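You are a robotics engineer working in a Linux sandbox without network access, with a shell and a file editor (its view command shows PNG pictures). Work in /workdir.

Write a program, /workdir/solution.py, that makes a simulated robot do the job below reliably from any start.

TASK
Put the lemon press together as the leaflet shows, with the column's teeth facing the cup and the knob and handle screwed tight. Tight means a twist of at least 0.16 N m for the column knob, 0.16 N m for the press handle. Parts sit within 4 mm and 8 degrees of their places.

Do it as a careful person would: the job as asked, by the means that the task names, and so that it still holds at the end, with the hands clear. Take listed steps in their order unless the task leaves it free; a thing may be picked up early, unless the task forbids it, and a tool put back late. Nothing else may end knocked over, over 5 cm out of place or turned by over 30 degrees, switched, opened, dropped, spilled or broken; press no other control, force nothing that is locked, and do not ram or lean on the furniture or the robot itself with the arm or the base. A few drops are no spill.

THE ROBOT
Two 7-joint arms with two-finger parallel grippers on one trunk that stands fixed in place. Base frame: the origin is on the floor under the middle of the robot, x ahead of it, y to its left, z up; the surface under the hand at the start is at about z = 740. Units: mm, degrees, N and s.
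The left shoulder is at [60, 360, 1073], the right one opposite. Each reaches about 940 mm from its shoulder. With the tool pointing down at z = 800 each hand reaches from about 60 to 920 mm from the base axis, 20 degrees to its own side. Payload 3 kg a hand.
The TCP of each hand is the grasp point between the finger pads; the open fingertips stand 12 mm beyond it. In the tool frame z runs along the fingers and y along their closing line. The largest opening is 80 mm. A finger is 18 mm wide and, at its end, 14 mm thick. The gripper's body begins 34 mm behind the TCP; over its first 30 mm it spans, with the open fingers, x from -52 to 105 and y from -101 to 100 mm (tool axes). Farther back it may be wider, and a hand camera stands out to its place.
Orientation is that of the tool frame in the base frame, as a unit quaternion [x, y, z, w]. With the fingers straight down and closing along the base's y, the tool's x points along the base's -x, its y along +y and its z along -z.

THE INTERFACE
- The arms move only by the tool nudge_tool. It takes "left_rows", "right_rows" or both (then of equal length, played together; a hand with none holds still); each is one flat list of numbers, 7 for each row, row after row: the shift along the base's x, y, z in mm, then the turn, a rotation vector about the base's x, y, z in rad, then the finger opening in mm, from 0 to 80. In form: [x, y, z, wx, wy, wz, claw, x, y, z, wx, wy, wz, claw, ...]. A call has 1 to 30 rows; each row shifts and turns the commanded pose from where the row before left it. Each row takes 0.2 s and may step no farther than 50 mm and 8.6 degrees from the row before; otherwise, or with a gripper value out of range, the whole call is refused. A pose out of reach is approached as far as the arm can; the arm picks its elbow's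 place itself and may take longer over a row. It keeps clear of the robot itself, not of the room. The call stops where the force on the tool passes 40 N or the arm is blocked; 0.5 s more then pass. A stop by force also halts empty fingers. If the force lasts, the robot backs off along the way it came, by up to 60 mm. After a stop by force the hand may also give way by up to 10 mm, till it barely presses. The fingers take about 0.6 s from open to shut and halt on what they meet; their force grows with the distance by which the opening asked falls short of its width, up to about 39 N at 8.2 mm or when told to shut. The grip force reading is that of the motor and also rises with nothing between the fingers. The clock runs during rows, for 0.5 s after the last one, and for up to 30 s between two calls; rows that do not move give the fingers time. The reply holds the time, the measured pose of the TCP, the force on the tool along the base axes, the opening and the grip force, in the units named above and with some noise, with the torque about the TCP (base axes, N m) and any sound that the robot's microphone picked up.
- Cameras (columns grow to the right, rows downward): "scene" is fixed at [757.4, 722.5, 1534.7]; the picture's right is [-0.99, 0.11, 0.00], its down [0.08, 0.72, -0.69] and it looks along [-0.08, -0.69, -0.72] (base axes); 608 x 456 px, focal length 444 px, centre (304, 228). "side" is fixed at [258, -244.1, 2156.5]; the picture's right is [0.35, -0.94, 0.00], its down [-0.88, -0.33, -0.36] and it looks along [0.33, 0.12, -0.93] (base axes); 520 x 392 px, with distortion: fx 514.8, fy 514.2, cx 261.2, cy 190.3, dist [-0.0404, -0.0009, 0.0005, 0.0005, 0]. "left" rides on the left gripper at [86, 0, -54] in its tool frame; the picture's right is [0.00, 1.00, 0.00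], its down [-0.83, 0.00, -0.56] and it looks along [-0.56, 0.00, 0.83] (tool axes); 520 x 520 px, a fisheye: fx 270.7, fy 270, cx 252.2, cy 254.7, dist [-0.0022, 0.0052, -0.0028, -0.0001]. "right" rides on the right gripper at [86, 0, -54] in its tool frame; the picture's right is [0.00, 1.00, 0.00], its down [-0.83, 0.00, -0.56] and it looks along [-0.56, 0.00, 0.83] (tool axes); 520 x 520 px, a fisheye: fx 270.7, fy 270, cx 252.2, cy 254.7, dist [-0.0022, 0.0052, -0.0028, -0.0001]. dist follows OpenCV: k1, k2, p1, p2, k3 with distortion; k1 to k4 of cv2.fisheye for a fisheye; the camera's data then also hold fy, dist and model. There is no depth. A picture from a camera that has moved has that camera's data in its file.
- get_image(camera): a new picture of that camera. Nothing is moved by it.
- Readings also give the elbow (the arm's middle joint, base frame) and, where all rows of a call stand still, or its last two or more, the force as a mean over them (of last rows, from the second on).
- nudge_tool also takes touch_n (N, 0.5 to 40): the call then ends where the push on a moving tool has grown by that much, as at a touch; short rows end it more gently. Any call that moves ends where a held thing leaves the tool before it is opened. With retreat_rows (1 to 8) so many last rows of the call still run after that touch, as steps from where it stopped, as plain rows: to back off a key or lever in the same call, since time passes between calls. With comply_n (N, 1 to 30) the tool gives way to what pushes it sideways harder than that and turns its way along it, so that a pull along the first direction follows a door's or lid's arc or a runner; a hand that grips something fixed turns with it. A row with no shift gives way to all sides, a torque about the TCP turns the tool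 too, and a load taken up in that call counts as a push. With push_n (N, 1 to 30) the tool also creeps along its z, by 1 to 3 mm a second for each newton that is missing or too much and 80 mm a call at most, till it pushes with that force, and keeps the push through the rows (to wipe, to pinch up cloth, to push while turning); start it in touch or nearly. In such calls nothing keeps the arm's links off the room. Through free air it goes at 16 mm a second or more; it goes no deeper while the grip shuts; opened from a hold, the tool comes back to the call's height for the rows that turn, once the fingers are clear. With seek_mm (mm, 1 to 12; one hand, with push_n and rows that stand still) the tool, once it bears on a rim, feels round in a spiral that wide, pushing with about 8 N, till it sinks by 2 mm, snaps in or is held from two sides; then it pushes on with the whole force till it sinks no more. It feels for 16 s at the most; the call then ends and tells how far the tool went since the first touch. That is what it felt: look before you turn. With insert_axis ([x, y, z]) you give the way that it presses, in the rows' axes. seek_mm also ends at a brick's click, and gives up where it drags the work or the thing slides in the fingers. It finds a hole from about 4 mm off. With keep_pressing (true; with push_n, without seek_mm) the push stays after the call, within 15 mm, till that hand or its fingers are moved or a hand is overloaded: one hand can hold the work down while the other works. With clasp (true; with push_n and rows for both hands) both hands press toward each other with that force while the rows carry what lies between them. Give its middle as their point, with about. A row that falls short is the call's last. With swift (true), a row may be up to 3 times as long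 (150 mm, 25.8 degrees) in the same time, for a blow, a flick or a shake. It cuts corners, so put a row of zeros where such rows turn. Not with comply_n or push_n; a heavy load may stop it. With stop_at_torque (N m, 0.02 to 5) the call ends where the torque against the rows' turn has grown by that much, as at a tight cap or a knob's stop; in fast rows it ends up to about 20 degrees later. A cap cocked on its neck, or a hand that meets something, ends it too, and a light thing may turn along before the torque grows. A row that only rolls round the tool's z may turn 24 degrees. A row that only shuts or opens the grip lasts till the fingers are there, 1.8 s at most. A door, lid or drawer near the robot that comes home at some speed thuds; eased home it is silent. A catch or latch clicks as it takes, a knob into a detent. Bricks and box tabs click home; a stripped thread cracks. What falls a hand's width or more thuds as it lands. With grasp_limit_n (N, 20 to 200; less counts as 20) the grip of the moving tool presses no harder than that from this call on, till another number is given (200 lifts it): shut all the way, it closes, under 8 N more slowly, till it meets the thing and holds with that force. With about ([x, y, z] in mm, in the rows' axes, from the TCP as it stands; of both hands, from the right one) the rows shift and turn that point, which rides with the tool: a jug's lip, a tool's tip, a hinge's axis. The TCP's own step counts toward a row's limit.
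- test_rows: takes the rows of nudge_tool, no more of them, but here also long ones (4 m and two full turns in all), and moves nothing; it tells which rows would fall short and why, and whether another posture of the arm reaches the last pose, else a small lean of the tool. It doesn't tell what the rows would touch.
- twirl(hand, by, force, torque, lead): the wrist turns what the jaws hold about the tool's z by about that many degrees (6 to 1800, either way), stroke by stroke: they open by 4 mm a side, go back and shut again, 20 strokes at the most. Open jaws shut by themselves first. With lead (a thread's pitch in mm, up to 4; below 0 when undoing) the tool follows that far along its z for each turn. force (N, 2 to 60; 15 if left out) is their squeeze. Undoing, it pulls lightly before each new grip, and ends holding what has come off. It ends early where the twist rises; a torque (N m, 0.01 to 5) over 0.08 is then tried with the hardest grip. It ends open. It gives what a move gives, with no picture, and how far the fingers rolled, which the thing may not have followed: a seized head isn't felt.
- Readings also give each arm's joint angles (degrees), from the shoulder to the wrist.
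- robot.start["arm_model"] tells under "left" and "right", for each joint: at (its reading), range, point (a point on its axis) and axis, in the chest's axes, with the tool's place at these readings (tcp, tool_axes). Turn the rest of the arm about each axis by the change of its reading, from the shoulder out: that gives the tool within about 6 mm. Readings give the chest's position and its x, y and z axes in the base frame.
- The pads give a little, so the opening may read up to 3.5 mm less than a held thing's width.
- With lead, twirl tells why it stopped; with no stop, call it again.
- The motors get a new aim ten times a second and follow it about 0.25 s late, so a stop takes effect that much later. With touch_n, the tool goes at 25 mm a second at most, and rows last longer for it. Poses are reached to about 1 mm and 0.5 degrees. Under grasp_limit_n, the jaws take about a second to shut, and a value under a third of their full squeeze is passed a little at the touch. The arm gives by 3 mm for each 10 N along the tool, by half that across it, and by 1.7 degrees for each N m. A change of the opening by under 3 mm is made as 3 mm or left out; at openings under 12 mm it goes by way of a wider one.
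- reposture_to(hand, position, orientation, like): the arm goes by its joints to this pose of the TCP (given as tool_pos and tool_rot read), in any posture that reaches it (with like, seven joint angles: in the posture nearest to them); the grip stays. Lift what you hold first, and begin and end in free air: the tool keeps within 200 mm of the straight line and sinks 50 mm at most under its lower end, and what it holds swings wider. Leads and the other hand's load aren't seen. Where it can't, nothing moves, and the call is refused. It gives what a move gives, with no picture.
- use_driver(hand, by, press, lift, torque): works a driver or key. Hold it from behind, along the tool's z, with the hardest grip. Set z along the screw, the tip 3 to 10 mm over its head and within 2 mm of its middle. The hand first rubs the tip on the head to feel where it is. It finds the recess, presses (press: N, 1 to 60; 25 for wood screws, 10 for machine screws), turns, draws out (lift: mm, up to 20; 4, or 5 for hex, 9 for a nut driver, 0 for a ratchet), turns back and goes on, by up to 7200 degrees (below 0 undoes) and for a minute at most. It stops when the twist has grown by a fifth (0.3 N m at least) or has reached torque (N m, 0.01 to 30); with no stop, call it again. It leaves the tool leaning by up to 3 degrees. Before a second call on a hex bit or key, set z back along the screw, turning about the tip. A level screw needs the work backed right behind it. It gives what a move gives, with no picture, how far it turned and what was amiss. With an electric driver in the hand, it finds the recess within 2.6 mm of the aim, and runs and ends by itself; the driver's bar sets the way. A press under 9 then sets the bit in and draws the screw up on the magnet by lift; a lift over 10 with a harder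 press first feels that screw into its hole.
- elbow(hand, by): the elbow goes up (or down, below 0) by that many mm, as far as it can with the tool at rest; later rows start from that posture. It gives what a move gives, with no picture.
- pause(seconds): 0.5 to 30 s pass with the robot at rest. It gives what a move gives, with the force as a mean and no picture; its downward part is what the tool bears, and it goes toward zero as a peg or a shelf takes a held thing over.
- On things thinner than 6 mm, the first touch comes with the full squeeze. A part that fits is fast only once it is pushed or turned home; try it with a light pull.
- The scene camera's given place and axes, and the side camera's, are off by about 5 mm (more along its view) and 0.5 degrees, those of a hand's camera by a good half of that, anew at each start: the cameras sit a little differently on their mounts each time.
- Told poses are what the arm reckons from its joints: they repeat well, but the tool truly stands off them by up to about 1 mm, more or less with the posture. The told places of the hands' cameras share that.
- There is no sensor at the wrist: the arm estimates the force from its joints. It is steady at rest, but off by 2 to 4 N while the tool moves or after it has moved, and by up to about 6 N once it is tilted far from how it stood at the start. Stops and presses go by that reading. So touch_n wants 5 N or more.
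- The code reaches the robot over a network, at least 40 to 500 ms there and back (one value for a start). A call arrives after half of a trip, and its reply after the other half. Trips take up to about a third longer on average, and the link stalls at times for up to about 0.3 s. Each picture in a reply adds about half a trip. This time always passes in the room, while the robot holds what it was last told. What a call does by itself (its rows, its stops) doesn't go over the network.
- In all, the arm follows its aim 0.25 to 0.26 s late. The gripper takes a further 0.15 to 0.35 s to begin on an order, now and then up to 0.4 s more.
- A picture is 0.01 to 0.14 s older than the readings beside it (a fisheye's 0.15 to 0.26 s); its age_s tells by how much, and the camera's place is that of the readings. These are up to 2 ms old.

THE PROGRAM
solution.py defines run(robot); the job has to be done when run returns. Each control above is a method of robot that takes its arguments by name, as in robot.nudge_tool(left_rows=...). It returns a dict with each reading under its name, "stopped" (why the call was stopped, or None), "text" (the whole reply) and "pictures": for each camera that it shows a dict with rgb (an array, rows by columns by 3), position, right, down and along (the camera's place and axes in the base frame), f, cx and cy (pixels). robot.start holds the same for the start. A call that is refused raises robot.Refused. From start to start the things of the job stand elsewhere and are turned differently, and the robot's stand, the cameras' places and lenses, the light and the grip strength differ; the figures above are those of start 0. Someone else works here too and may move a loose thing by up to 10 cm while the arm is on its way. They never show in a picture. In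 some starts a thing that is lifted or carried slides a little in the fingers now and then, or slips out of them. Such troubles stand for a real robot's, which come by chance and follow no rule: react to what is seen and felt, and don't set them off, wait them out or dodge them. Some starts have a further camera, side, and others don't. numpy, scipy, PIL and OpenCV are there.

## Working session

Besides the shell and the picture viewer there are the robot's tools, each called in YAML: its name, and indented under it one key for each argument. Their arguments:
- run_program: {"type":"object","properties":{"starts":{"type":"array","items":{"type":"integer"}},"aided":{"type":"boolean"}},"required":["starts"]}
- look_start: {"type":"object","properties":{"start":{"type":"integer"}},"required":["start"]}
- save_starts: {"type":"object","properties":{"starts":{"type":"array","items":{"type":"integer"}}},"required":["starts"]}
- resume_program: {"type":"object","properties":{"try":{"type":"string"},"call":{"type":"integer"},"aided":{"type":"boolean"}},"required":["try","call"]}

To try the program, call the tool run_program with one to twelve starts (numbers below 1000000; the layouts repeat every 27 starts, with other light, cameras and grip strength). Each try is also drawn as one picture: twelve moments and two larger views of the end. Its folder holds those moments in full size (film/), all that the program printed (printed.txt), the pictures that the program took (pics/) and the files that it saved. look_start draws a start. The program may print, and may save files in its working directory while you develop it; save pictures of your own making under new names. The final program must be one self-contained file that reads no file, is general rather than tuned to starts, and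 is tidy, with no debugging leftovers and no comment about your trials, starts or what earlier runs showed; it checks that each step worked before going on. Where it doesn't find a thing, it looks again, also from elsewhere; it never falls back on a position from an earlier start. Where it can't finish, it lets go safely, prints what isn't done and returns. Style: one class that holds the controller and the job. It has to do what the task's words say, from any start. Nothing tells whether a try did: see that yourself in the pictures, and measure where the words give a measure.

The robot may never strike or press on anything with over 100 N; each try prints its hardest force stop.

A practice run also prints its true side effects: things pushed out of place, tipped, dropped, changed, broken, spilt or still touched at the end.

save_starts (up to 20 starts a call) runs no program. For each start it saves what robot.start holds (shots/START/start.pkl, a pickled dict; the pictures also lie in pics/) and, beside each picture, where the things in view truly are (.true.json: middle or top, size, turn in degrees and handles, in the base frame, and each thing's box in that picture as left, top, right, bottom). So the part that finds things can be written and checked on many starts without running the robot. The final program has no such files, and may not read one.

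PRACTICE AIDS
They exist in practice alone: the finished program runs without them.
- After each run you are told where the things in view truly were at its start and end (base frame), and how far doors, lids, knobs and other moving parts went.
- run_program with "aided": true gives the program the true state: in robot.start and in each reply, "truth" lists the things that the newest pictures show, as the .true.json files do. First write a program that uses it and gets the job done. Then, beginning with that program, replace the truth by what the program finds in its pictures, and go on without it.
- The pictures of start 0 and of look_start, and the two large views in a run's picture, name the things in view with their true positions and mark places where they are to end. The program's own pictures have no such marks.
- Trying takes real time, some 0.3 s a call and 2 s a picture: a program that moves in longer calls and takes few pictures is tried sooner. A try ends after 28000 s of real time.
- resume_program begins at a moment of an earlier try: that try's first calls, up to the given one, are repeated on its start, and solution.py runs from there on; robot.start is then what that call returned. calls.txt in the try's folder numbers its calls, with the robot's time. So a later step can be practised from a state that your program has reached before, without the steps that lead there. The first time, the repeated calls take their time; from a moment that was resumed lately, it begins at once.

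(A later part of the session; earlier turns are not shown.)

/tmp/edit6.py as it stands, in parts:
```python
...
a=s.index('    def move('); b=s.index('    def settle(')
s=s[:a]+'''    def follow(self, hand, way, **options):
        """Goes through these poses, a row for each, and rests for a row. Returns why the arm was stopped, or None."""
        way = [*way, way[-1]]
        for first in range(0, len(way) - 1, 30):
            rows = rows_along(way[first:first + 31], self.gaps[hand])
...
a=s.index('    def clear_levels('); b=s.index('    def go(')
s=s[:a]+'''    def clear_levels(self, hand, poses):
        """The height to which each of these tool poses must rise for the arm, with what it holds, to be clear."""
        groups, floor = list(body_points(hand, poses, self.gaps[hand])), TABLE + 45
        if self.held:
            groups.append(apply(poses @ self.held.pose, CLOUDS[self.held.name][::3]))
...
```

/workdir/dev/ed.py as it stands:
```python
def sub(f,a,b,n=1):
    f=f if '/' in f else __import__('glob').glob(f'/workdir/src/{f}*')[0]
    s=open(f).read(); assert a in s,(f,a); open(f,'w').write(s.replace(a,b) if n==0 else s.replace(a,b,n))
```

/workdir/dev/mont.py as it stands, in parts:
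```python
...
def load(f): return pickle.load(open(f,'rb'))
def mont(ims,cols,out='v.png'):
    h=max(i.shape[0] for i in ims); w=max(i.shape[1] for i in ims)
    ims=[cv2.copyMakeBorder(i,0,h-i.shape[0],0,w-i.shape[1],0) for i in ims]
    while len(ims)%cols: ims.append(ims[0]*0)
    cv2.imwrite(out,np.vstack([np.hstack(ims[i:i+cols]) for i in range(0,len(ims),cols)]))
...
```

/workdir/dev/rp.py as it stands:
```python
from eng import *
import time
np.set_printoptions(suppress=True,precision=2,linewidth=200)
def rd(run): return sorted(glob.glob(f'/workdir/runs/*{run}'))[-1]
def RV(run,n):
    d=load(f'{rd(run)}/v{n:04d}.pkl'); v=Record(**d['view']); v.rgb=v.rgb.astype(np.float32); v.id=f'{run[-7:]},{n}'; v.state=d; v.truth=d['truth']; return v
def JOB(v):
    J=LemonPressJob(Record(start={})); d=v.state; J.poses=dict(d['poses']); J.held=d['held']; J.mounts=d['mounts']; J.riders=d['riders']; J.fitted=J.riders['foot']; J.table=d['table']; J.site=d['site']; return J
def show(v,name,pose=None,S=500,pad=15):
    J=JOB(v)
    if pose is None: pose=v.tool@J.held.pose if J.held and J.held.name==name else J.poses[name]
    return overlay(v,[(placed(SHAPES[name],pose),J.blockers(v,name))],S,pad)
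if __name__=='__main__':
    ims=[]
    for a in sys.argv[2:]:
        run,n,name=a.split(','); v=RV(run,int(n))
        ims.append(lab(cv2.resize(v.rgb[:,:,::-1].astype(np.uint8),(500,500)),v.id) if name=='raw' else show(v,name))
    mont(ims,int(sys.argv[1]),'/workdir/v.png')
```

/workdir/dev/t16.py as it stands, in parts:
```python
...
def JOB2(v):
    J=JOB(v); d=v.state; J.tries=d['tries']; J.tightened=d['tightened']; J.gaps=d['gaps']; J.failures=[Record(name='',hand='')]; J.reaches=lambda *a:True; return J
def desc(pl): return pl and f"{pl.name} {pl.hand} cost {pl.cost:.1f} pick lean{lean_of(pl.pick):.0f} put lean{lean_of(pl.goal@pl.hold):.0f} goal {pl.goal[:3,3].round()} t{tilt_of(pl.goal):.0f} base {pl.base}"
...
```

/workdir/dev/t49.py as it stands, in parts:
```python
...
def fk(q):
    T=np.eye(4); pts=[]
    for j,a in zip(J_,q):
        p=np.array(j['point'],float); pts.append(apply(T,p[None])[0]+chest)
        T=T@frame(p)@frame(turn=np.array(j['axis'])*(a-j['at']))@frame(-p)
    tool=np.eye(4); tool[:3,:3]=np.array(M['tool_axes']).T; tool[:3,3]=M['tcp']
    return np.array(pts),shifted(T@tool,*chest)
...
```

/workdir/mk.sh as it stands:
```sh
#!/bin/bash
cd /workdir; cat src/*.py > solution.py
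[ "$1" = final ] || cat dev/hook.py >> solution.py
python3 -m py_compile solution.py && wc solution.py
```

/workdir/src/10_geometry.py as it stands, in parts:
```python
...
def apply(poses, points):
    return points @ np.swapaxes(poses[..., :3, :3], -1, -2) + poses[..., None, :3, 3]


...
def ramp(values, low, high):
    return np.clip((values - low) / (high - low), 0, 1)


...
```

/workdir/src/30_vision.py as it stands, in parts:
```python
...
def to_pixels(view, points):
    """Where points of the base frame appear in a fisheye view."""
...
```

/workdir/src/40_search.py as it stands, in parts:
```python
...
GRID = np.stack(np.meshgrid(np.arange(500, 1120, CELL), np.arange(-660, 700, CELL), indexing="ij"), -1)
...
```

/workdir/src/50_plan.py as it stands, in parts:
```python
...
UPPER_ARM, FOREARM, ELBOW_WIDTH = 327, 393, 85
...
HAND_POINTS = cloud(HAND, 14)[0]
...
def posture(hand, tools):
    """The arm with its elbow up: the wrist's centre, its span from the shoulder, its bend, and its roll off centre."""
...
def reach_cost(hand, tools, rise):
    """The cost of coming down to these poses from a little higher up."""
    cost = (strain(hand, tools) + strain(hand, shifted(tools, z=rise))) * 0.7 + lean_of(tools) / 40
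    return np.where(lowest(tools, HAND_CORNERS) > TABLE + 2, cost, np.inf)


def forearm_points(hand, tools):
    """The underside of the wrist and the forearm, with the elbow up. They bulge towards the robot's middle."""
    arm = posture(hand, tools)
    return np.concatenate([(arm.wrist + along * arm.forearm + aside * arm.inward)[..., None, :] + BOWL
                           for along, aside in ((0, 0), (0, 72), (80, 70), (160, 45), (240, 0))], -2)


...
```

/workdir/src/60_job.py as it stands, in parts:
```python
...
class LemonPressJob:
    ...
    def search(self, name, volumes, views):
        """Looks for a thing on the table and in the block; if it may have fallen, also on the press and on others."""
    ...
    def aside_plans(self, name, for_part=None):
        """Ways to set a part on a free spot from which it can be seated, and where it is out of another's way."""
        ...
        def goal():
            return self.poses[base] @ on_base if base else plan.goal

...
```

```bash
cd /workdir; awk '$1>=764 && $1<=800' runs/051_start123/log.txt | grep "\. " | sed 's/F\[[^]]*\] T\[[^]]*\]//' | cut -c1-190; tail -5 runs/051_start123/printed.txt | cut -c1-200; cat dev/t49.py | head -40
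```

```text
 764 1535.0     . nudge r (458.7,-317.8,1055.1 y-11.4 t1.0) g47.0/0  E[-361, 1394] Q[4, -24, 1, 145, 0, 59] q7=16.7   
 765 1536.5     . nudge r (517.3,-284.7,1002.4 y-29.0 t2.4) g47.0/0  E[-350, 1397] Q[3, -8, 5, 138, 2, 51] q7=36.1   
 766 1538.2     . nudge r (594.8,-239.6,933.2 y-51.5 t4.1) g47.0/0  E[-338, 1365] Q[4, 11, 7, 124, 2, 45] q7=61.4   
 767 1540.1     . nudge r (691.8,-184.3,846.7 y-80.0 t6.4) g47.0/0  E[-307, 1283] Q[11, 35, 3, 102, 6, 42] q7=89.6   
 768 1541.5     . nudge r (730.0,-162.3,812.9 y-91.7 t7.3) g47.0/0  E[-290, 1238] Q[13, 45, 1, 91, 8, 43] q7=100.5   
 769 1541.5         fit m0.98 s0.23 d[0.  3.6 0.1] r[-0.   0.  -0.2]
 769 1541.5         fit m0.72 s0.13 d[-1.   1.2  0. ] r[-0.  -0.  -0.6]
 770 1543.0     . nudge r (729.9,-163.8,811.5 y-92.2 t7.5) g47.0/0  E[-292, 1238] Q[13, 44, 1, 91, 8, 41] q7=100.4   
 772 1544.8     . nudge r (729.6,-163.2,786.3 y-92.7 t6.6) g47.0/0  E[-287, 1224] Q[14, 47, 1, 90, 8, 40] q7=101.4   
 773 1545.8     . nudge r (730.1,-162.9,786.8 y-93.2 t6.6) g47.0/0  E[-286, 1224] Q[14, 47, 1, 90, 8, 40] q7=101.8   
 774 1548.1     . nudge r (730.6,-164.0,757.0 y-93.2 t6.1) g47.0/0  E[-282, 1205] Q[14, 51, 0, 89, 8, 38] q7=101.7 {'touch_n': 8}  
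 775 1549.2     . nudge r (730.1,-163.0,757.1 y-93.2 t6.5) g47.0/0  E[-284, 1204] Q[14, 51, 1, 89, 9, 38] q7=101.4   
 776 1551.0     . nudge r (730.0,-163.0,756.9 y-93.2 t6.5) g24.9/23  E[-284, 1204] Q[14, 51, 1, 89, 9, 38] q7=101.4   
 777 1552.7     . nudge r (729.7,-162.9,778.5 y-93.2 t6.6) g24.9/23  E[-285, 1219] Q[14, 48, 1, 90, 9, 40] q7=101.6   
 778 1552.7         fit m0.72 s0.63 d[ 0.1 -0.  -0.2] r[-0.  -0.2  0.1]
 778 1552.7         fit m0.71 s0.63 d[ 0.1 -0.  -0.2] r[-0.  -0.1  0.1]
 778 1552.7     locate_held [v778] = None inhand [-80.2   0.2  -5. ] world(725.5,-243.1,774.4 y88.0 t89.7) ERR(-0.5,-0.7,4.1 y-89) truetilt 90 z758.0
 779 1554.3     . nudge r (729.5,-163.2,814.9 y-93.2 t6.7) g24.9/23  E[-287, 1240] Q[14, 44, 0, 91, 8, 43] q7=101.9   
 780 1557.8     . nudge r (729.5,-207.6,866.2 y-107.4 t52.5) g24.9/23  E[-415, 1263] Q[-21, 41, 30, 104, 58, 35] q7=58.9  STOP stopped in row 10 (right hand): the arm was blocked (forearm on
 781 1559.5     . pause r (729.4,-207.7,866.5 y-107.4 t52.5) g24.9/22  E[-415, 1263] Q[-21, 41, 30, 104, 58, 35] q7=59.0 {'seconds': 1}  
 783 1563.8     . elbow r (729.5,-207.4,866.3 y-107.4 t52.5) g24.9/23  E[-389, 1271] Q[-13, 38, 21, 103, 65, 40] q7=56.1 {'by': 60}  
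 784 1564.8     . nudge r (729.4,-212.7,869.1 y-108.6 t57.2) g24.9/23  E[-402, 1268] Q[-16, 39, 23, 104, 70, 41] q7=51.2   
 785 1566.1     . elbow r (729.2,-212.6,869.2 y-108.6 t57.2) g24.9/23  E[-369, 1274] Q[-5, 37, 10, 103, 77, 47] q7=49.4 {'by': 60}  
 786 1567.5     . nudge r (729.2,-227.9,877.0 y-113.1 t71.8) g24.9/23  E[-399, 1267] Q[-13, 39, 14, 105, 90, 56] q7=38.0   
 787 1568.5     . elbow r (729.3,-227.8,877.1 y-113.1 t71.7) g24.9/23  E[-399, 1267] Q[-13, 39, 14, 105, 90, 56] q7=38.0 {'by': 60}  
 788 1569.6     . nudge r (728.6,-232.9,878.5 y-114.6 t76.9) g24.9/23  E[-409, 1262] Q[-15, 40, 15, 106, 94, 59] q7=33.8   
 789 1570.5     . elbow r (728.5,-232.8,878.4 y-114.8 t76.9) g24.9/23  E[-409, 1262] Q[-15, 40, 15, 106, 94, 59] q7=33.8 {'by': 60}  
 790 1571.6     . nudge r (728.5,-238.0,879.2 y-116.2 t81.5) g24.9/23  E[-418, 1258] Q[-17, 41, 16, 106, 97, 62] q7=31.0   
 791 1572.7     . elbow r (728.7,-238.0,879.6 y-116.2 t81.5) g24.9/23  E[-418, 1258] Q[-17, 41, 16, 106, 97, 62] q7=31.1 {'by': 60}  
 792 1573.6     . nudge r (728.4,-237.1,880.3 y-115.9 t82.2) g24.9/23  E[-419, 1257] Q[-17, 41, 16, 106, 97, 63] q7=30.5  STOP stopped in row 2 (right hand): the arm was blocked (forearm on 
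 793 1575.2     . pause r (728.4,-237.1,880.3 y-115.9 t82.2) g24.9/23  E[-419, 1257] Q[-17, 41, 16, 106, 97, 63] q7=30.5 {'seconds': 1}  
 795 1579.2     . elbow r (728.4,-237.1,880.3 y-115.9 t82.2) g24.9/23  E[-419, 1257] Q[-17, 41, 16, 106, 97, 63] q7=30.5 {'by': 60}  
 796 1580.2     . nudge r (728.0,-233.4,882.8 y-115.7 t83.4) g24.9/23  E[-421, 1255] Q[-18, 41, 17, 107, 98, 64] q7=29.5  STOP stopped in row 2 (right hand): the arm was blocked (forearm on 
 797 1581.9     . pause r (728.0,-233.4,882.8 y-115.8 t83.4) g24.9/23  E[-421, 1255] Q[-18, 41, 17, 107, 98, 64] q7=29.6 {'seconds': 1}  
 799 1585.6     . elbow r (728.0,-233.4,882.8 y-115.8 t83.4) g24.9/23  E[-421, 1255] Q[-18, 41, 17, 107, 98, 64] q7=29.6 {'by': 60}  
 800 1587.3     . nudge r (728.2,-232.8,885.0 y-115.4 t84.1) g24.9/23  E[-411, 1258] Q[-15, 41, 13, 107, 100, 66] q7=29.4  STOP stopped in row 2 (right hand): the arm was blocked (forearm on
Looking again: the right hand was held up on its way.
Looking again: the right hand was held up on its way.
Looking again: the right hand was held up on its way.
Stopped: there is no way to fit the handle. Not fitted: handle.
calls 830 wall 2516s aside:head | aside:foot | DRILL column@152 | DRILL knob@408 | !!@413 | DRILL handle@665 | !!@674 | !!@728 | aside:handle | STOP@780:the arm was blocked (forea | !!@781 | aside:han
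from t16 import *
import pickle,re
st=pickle.load(open(sorted(glob.glob('/workdir/shots/*/start.pkl'))[0],'rb')); M=st['arm_model']['right']
J_=[dict(at=a,point=p,axis=x) for a,p,x in zip(M['at'],M['point'],M['axis'])]
chest=np.array(st['chest position'])
def fk(q):
    T=np.eye(4); pts=[]
    for j,a in zip(J_,q):
        p=np.array(j['point'],float); pts.append(apply(T,p[None])[0]+chest)
        T=T@frame(p)@frame(turn=np.array(j['axis'])*(a-j['at']))@frame(-p)
    tool=np.eye(4); tool[:3,:3]=np.array(M['tool_axes']).T; tool[:3,3]=M['tcp']
    return np.array(pts),shifted(T@tool,*chest)
if __name__=='__main__':
  for run in ('044_start73','042_start1'):
    for l in open(rd(run)+'/log.txt'):
        if 'STOP' in l and ' r ' in l and 'asked' not in l and 'left the' not in l:
            q=eval(re.search(r'Q(\[.*?\])',l).group(1))+[float(re.search(r'q7=(\S+)',l).group(1))]
            P,t=fk(q); a=posture('right',t); F=forearm_points('right',t); H=apply(t,HAND_POINTS)
            print(l[:50],'tcp',t[:3,3].round(),'wrist',P[5].round(),'flange',P[6].round(),'elbow',P[3].round(),'| model wrist',a.wrist.round(),'min y forearm',F[F[:,1].argmin()].round(),'hand',H[H[:,1].argmin()].round())
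```

```bash
cd /workdir; grep -l "forearm on something\|upper arm on\|elbow on" runs/0[345]*/log.txt | while read f; do echo $f $(grep -c "on something outside" $f); done; ls runs/051_start123 | grep -v pkl
```

```text
runs/044_start73/log.txt 6
runs/051_start123/log.txt 8
calls.txt
film
film.png
log.txt
pics
printed.txt
solution.py
```

```bash
cd /workdir/dev; cat > t71.py <<'E'
from t49 import *
for run in ('044_start73','051_start123'):
    for l in open(rd(run)+'/log.txt'):
        if 'outside' in l and ' r ' in l:
            q=eval(re.search(r'Q(\[.*?\])',l).group(1))+[float(re.search(r'q7=(\S+)',l).group(1))]
            P,t=fk(q); a=posture('right',t); F=forearm_points('right',t); H=apply(t,HAND_POINTS)
            print(l[:12],'tcp',t[:3,3].round(),'wrist',P[5].round(),'elbow',P[3].round(),'| model wrist',a.wrist.round(),'min y forearm',F[F[:,1].argmin()].round(),'hand',H[H[:,1].argmin()].round())
    ids=sorted(glob.glob(rd(run)+'/v*.pkl')); d=load(ids[-1]); print('table y min',GRID[d['table']][:,1].min(), 'x',GRID[d['table']][:,0].min(),GRID[d['table']][:,0].max())
E
python3 t71.py; ls ../runs/051_start123/film
```

```text
  40  465.4  tcp [ 726. -314.  851.] wrist [ 575. -353. 1013.] elbow [ 301. -410. 1288.] | model wrist [ 574. -344. 1014.] min y forearm [ 389. -404. 1184.] hand [ 725. -422. 1013.]
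  46  480.0  tcp [ 714. -302.  853.] wrist [ 556. -335. 1010.] elbow [ 295. -412. 1294.] | model wrist [ 556. -345. 1007.] min y forearm [ 379. -405. 1184.] hand [ 684. -429. 1028.]
  49  487.1  tcp [ 704. -292.  844.] wrist [ 545. -327. 1000.] elbow [ 297. -417. 1291.] | model wrist [ 544. -339.  996.] min y forearm [ 375. -401. 1179.] hand [ 671. -425. 1014.]
  53  495.1  tcp [ 706. -301.  851.] wrist [ 546. -327. 1008.] elbow [ 293. -416. 1295.] | model wrist [ 544. -347. 1000.] min y forearm [ 373. -406. 1182.] hand [ 668. -436. 1019.]
  56  502.1  tcp [ 698. -297.  846.] wrist [ 541. -319. 1006.] elbow [ 293. -414. 1295.] | model wrist [ 535. -346.  994.] min y forearm [ 370. -405. 1180.] hand [ 659. -435. 1011.]
  62  516.6  tcp [ 694. -269.  851.] wrist [ 534. -297. 1006.] elbow [ 294. -417. 1293.] | model wrist [ 528. -326.  991.] min y forearm [ 366. -391. 1180.] hand [ 651. -415. 1008.]
table y min -492.0 x 548.0 1052.0
 780 1557.8  tcp [ 736. -217.  869.] wrist [ 621. -321. 1032.] elbow [ 319. -415. 1265.] | model wrist [ 600. -348.  991.] min y forearm [ 413. -407. 1159.] hand [ 763. -416.  962.]
 792 1573.6  tcp [ 734. -236.  888.] wrist [ 609. -391.  992.] elbow [ 322. -416. 1260.] | model wrist [ 570. -382.  938.] min y forearm [ 553. -437.  935.] hand [ 728. -458.  880.]
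 796 1580.2  tcp [ 729. -233.  889.] wrist [ 604. -391.  989.] elbow [ 321. -420. 1260.] | model wrist [ 565. -380.  935.] min y forearm [ 548. -435.  932.] hand [ 723. -454.  874.]
 800 1587.3  tcp [ 729. -238.  883.] wrist [ 603. -395.  983.] elbow [ 324. -412. 1259.] | model wrist [ 564. -383.  930.] min y forearm [ 566. -438.  997.] hand [ 720. -459.  868.]
 804 1593.8  tcp [ 733. -242.  883.] wrist [ 604. -405.  970.] elbow [ 329. -418. 1249.] | model wrist [ 566. -388.  919.] min y forearm [ 569. -450.  985.] hand [ 723. -462.  854.]
 808 1601.0  tcp [ 728. -234.  889.] wrist [ 601. -401.  971.] elbow [ 328. -407. 1254.] | model wrist [ 563. -383.  920.] min y forearm [ 566. -446.  987.] hand [ 721. -453.  855.]
 820 1621.6  tcp [ 734. -243.  890.] wrist [ 601. -411.  958.] elbow [ 332. -417. 1244.] | model wrist [ 564. -389.  910.] min y forearm [ 568. -459.  975.] hand [ 717. -461.  904.]
 823 1627.6  tcp [ 734. -243.  890.] wrist [ 601. -411.  958.] elbow [ 332. -417. 1244.] | model wrist [ 564. -389.  910.] min y forearm [ 568. -459.  975.] hand [ 717. -461.  904.]
table y min -492.0 x 548.0 1044.0
00_0s.png
01_70s.png
02_122s.png
03_173s.png
04_241s.png
05_343s.png
06_528s.png
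07_771s.png
08_951s.png
09_1116s.png
10_1413s.png
11_1641s.png
```

View /workdir/runs/051_start123/film.png

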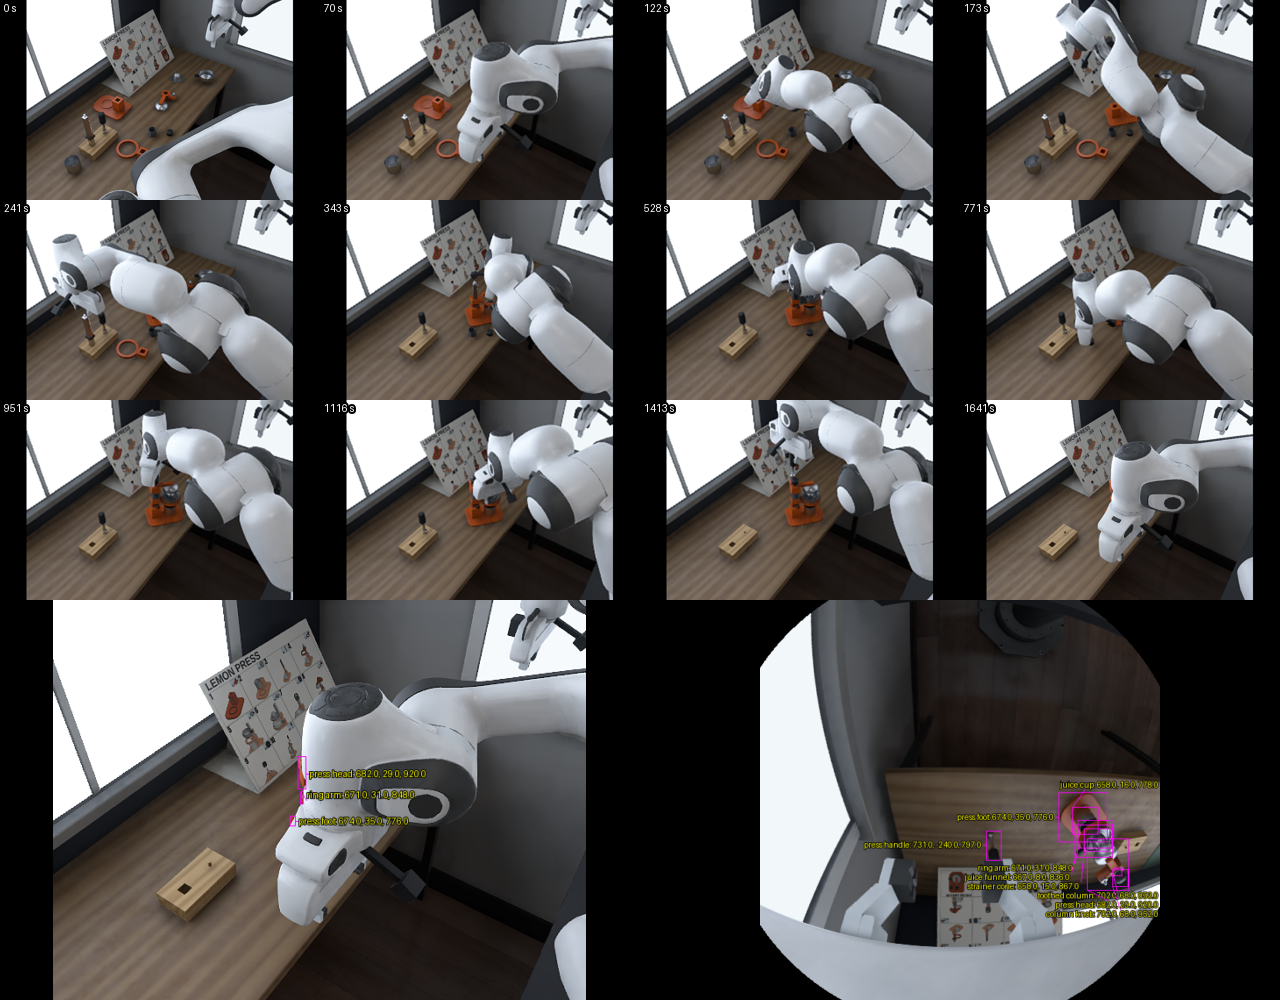

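```bash
cd /workdir; python3 - <<'E'
import sys; sys.path.insert(0,'dev')
from ed import sub
sub('60','''            for failure in self.failures:                       # a hold like one that failed costs more
                if (failure.name, failure.hand) == (name, hand):
                    cost = cost + 3 * ramp(np.sum(holds[:, :3, :3] * failure.hold[:3, :3], (1, 2)), 2.4, 3)
            puts = goals[:, None] @ holds
            rolls = posture(hand, puts).roll
            rolling = abs(rolls - posture(hand, poses[name] @ holds).roll) / 300
            rolling += 12 * ramp(rolls, 60, -30) * bool(on_thread)      # the first stroke wants room
            cost = cost + np.reshape(prices, (-1, 1)) + rolling + reach_cost(hand, puts, rise)
''','''            puts = goals[:, None] @ holds
            for failure in self.failures:                       # a way like one that failed costs more
                if (failure.name, failure.hand) == (name, hand):
                    cost = cost + (6 * alike(puts, failure.goal @ failure.hold) if held else
                                   3 * alike(holds, failure.hold))
            arm = posture(hand, puts)
            rolling = abs(arm.roll - posture(hand, poses[name] @ holds).roll) / 300
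            rolling += 12 * ramp(arm.roll, 60, -30) * bool(on_thread)   # the first stroke wants room
            cost = cost + np.reshape(prices, (-1, 1)) + rolling + reach_cost(hand, puts, rise)
            cost += 8 * ramp(arm.wrist[..., 1] - self.wall(), 160, 90)
''')
sub('60','''    def obstacles(self, poses):''','''    def wall(self):
        """The y of the table's right end, where the wall is."""
        return GRID[self.table][:, 1].min()

    def obstacles(self, poses):''')
sub('60','limit, stopped = GRID[self.table][:, 1].min() + ELBOW_WIDTH, None','limit, stopped = self.wall() + ELBOW_WIDTH, None')
sub('60','''rows = int(np.clip((self.readings[hand + "_elbow"][1] - limit) / 12, 1, 29))''','''rows = int(np.clip((self.readings[hand + "_elbow"][1] - limit) / 14, 1, 29))''')
sub('50','''def lowest(poses, points):''','''def alike(poses, other):
    """1 for the poses that are turned as the other is, down to 0 for those 45 degrees off."""
    return ramp(np.sum(poses[..., :3, :3] * other[:3, :3], (-2, -1)), 2.4, 3)


def lowest(poses, points):''')
E
./mk.sh; cd dev; export OMP_NUM_THREADS=1; python3 t16.py 051_start123 handle 732 734 736 738 744 746 749 752 754 756 760 | tail -3
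for s in 124 125 128; do echo == $s; grep "!!\|next_plan\|JOLT\|DRILL" ../runs/051_start$s/log.txt | tail -6| cut -c1-200;  grep "search " ../runs/051_start$s/log.txt | tail -3 | cut -c1-200; ls ../runs/051_start$s/v*.pkl | tail -12 | sed 's/.*v0*//; s/.pkl//' | xargs; done
```

```text
 1698 10788 91215 solution.py
0.64 [ 729. -177.  752.] [0.04 1.   0.01]
0.53 [ 731. -133.  752.] [-0.05 -1.    0.01]
handle right cost 10.0 pick lean7 put lean96 goal [ 730. -250.  740.] t0 base None 3s
== 124
  88  175.2 next_plan  = <column left cost 2.1 goal(723.8,0.4,753.2 y-100.2 t0.4) hold(0.0,0.0,176.0 y0.0 t36.0)> 
 152  270.9 next_plan  = <arm left cost 1.3 goal(724.1,0.9,835.1 y-99.6 t0.2) hold(-35.5,-90.5,14.0 y-60.0 t0.0)> 
 192  340.4 next_plan  = <funnel right cost 4.0 goal(655.5,11.2,811.5 y-99.5 t2.0) hold(54.0,-0.0,46.0 y180.0 t12.0)> 
 209  372.2     DRILL funnel (629.0,-38.3,939.4 y80.6 t11.5)
 214  379.0     !! the funnel slipped out of the fingers
 294  588.7   !! the cameras did not find the funnel
 242  431.2   search funnel [arr arr] [v218 v220 v222 v224 v228 v230 v232 v234] = None  cpu251
 268  511.8   search funnel [arr arr] [v244 v246 v248 v250 v254 v256 v258 v260] = None  cpu235
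 294  588.7   search funnel [arr arr] [v270 v272 v274 v276 v280 v282 v284 v286] = None  cpu176
266 270 272 274 276 280 282 284 286 288 290 292
== 125
  49  109.2 next_plan  = <cup left cost 0.0 goal(632.0,31.1,752.2 y-34.9 t0.2) hold(0.0,0.0,40.0 y15.0 t0.0)> 
  90  167.5 next_plan  = <column left cost 0.2 goal(701.3,44.0,752.1 y-79.9 t0.2) hold(0.0,-0.0,176.0 y0.0 t0.0)> 
 128  221.4 next_plan  = <arm left cost 1.1 goal(701.0,43.6,834.3 y-79.9 t0.3) hold(41.0,-70.0,14.3 y90.0 t0.0)> 
 145  246.3     DRILL arm (640.1,-9.0,974.9 y10.7 t0.8)
 150  252.2     !! the arm slipped out of the fingers
 232  452.2   !! the cameras did not find the arm
 179  301.8   search arm [arr arr] [v154 v156 v158 v160 v164 v166 v168 v170] = None  cpu137
 205  375.4   search arm [arr arr] [v181 v183 v185 v187 v191 v193 v195 v197] = None  cpu149
 232  452.2   search arm [arr arr] [v207 v209 v211 v213 v217 v219 v221 v223] = None  cpu148
203 207 209 211 213 217 219 221 223 226 228 230
== 128
  51  118.4 next_plan  = <cup left cost 0.0 goal(653.3,34.5,753.1 y-40.1 t0.1) hold(0.0,0.0,40.0 y60.0 t0.0)> 
  88  181.0 next_plan  = <column left cost 1.5 goal(722.3,22.2,752.8 y-100.2 t0.3) hold(0.0,0.0,176.0 y0.0 t24.0)> 
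 130  250.0 next_plan  = <arm left cost 1.0 goal(722.2,23.0,835.2 y-100.6 t0.1) hold(-35.5,-90.5,14.2 y-60.0 t0.0)> 
 146  277.5     DRILL arm (638.9,72.2,975.3 y-159.4 t5.2)
 151  284.2     !! the arm slipped out of the fingers
 233  503.7   !! the cameras did not find the arm
 180  340.3   search arm [arr arr] [v155 v157 v159 v161 v165 v167 v169 v171] = None  cpu138
 206  420.1   search arm [arr arr] [v182 v184 v186 v188 v192 v194 v196 v198] = None  cpu144
 233  503.7   search arm [arr arr] [v208 v210 v212 v214 v218 v220 v222 v224] = None  cpu145
204 208 210 212 214 218 220 222 224 227 229 231
```

```bash
cd /workdir/dev; export OMP_NUM_THREADS=1; cat > t72.py <<'E'
from t16 import *
v=RV('051_start123',769); J=JOB2(v); J.failures=[]
P=J.aside_plans('handle')
for p in P[:3]+P[3:60:6]:
    put=p.goal@p.hold; a=posture(p.hand,put); print(desc(p),'wrist',a.wrist.round(),'axis',put[:3,2].round(2),'roll',round(float(a.roll)),'bend',round(float(a.bend)))
E
python3 t72.py; cat > crop.py <<'E'
from rp import *
ims=[]
for a in sys.argv[2:]:
    run,n=a.split(','); v=RV(run,int(n)); c=to_pixels(v,apply(v.state['poses']['foot'],np.array([[0,-45,90.]])))[0].astype(int)
    im=np.pad(v.rgb[:,:,::-1].astype(np.uint8),((140,140),(140,140),(0,0)))[c[1]:c[1]+280,c[0]:c[0]+280]
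    ims.append(lab(cv2.resize(im,(420,420),interpolation=cv2.INTER_CUBIC),v.id))
mont(ims,int(sys.argv[1]),'/workdir/v.png')
E
python3 crop.py 3 051_start124,288 051_start124,290 051_start124,292 051_start125,226 051_start125,228 051_start125,230 051_start128,227 051_start128,229 051_start128,231
```

```text
handle right cost 10.0 pick lean7 put lean96 goal [ 730. -250.  740.] t0 base None wrist [ 516. -312.  868.] axis [0.86 0.5  0.1 ] roll -82 bend 71
handle right cost 10.2 pick lean7 put lean96 goal [ 730. -250.  740.] t0 base None wrist [ 512. -278.  881.] axis [ 0.99 -0.    0.1 ] roll -26 bend 70
handle right cost 10.5 pick lean7 put lean96 goal [ 705. -200.  740.] t0 base None wrist [ 495. -271.  874.] axis [0.86 0.5  0.1 ] roll -75 bend 72
handle right cost 10.6 pick lean7 put lean96 goal [ 730. -325.  740.] t0 base None wrist [ 510. -275.  855.] axis [ 0.86 -0.5   0.1 ] roll 5 bend 75
handle right cost 11.1 pick lean7 put lean96 goal [ 730. -150.  740.] t0 base None wrist [ 559. -299.  846.] axis [0.5  0.86 0.1 ] roll -102 bend 76
handle right cost 11.9 pick lean7 put lean96 goal [ 655. -225.  740.] t0 base None wrist [ 445. -296.  874.] axis [0.86 0.5  0.1 ] roll -75 bend 79
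handle right cost 12.1 pick lean7 put lean96 goal [ 680. -100.  740.] t0 base None wrist [ 480. -190.  883.] axis [0.86 0.5  0.1 ] roll -60 bend 70
handle right cost 13.0 pick lean7 put lean96 goal [ 730. -250.  740.] t0 base None wrist [ 516. -313.  867.] axis [0.86 0.5  0.1 ] roll -82 bend 71
handle right cost 13.6 pick lean7 put lean96 goal [ 680. -100.  740.] t0 base None wrist [ 715. -326.  828.] axis [-0.5   0.86  0.1 ] roll -115 bend 116
handle right cost 14.0 pick lean7 put lean96 goal [ 680. -350.  740.] t0 base None wrist [ 461. -353.  886.] axis [ 0.99 -0.    0.1 ] roll -43 bend 77
handle right cost 14.4 pick lean7 put lean96 goal [ 780. -300.  740.] t0 base None wrist [ 562. -355.  861.] axis [0.86 0.5  0.1 ] roll -89 bend 67
handle right cost 14.9 pick lean7 put lean96 goal [630. 200. 740.] t0 base None wrist [464.  52. 872.] axis [0.86 0.5  0.1 ] roll -14 bend 54
handle right cost 15.1 pick lean7 put lean96 goal [ 730. -150.  740.] t0 base None wrist [ 513. -198.  870.] axis [ 0.99 -0.    0.1 ] roll -12 bend 68
```

View /workdir/v.png

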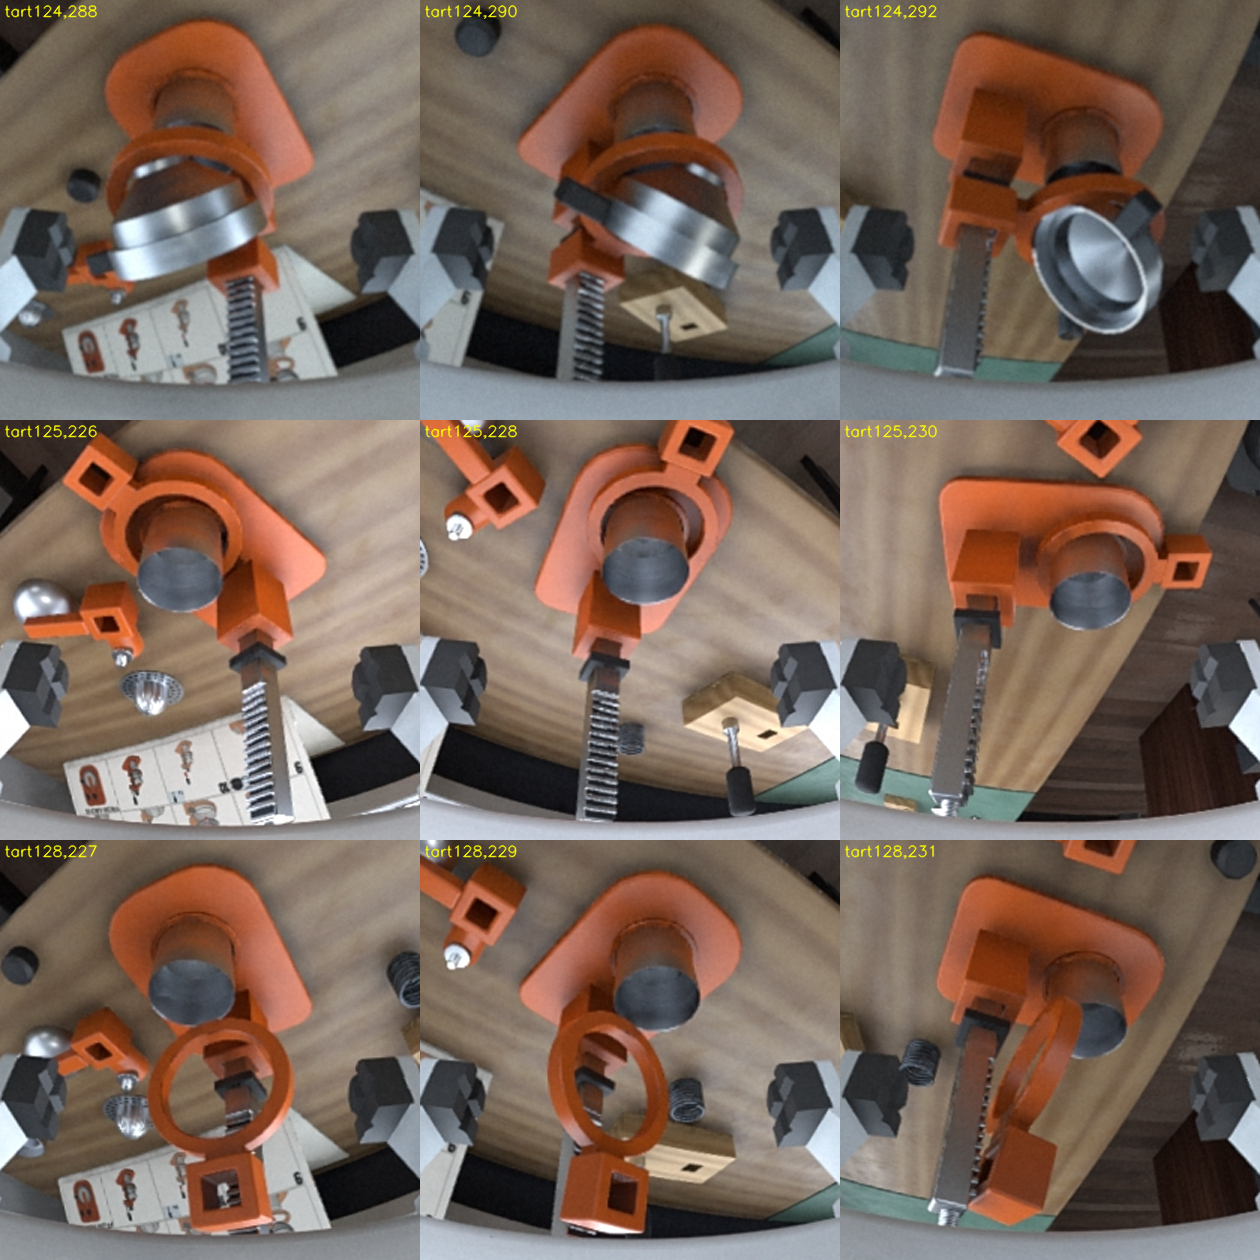

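```bash
cd /workdir; ./mk.sh final; awk 'length>120' solution.py | head; grep -n "truth\|open(\|pickle\|import " solution.py; sed -n 1,30p solution.py; cp -r src dev/src_0845
```

```text
 1586 10281 84665 solution.py
2:import contextlib
3:import itertools
4:import math
5:from collections import Counter
6:from types import SimpleNamespace as Record
8:import cv2
9:import numpy as np
10:from scipy.spatial import ConvexHull
11:from scipy.spatial.transform import Rotation
"""Assembles the lemon press with two arms, guided by the hand cameras and by touch."""
import contextlib
import itertools
import math
from collections import Counter
from types import SimpleNamespace as Record

import cv2
import numpy as np
from scipy.spatial import ConvexHull
from scipy.spatial.transform import Rotation

HANDS = ("left", "right")
TABLE = 740.0
DOWN = np.diag([-1.0, 1.0, -1.0, 1.0])


# ---------------------------------------------------------------- poses (4 x 4 matrices, mm)

def frame(position=(0, 0, 0), turn=(0, 0, 0)):
    """The pose with this position and this rotation vector (degrees)."""
    pose = np.eye(4)
    pose[:3, :3] = Rotation.from_rotvec(np.array(turn, float), degrees=True).as_matrix()
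    pose[:3, 3] = position
    return pose


def standing(x, y, z, yaw=0.0):
    return frame((x, y, z), (0, 0, yaw))
```

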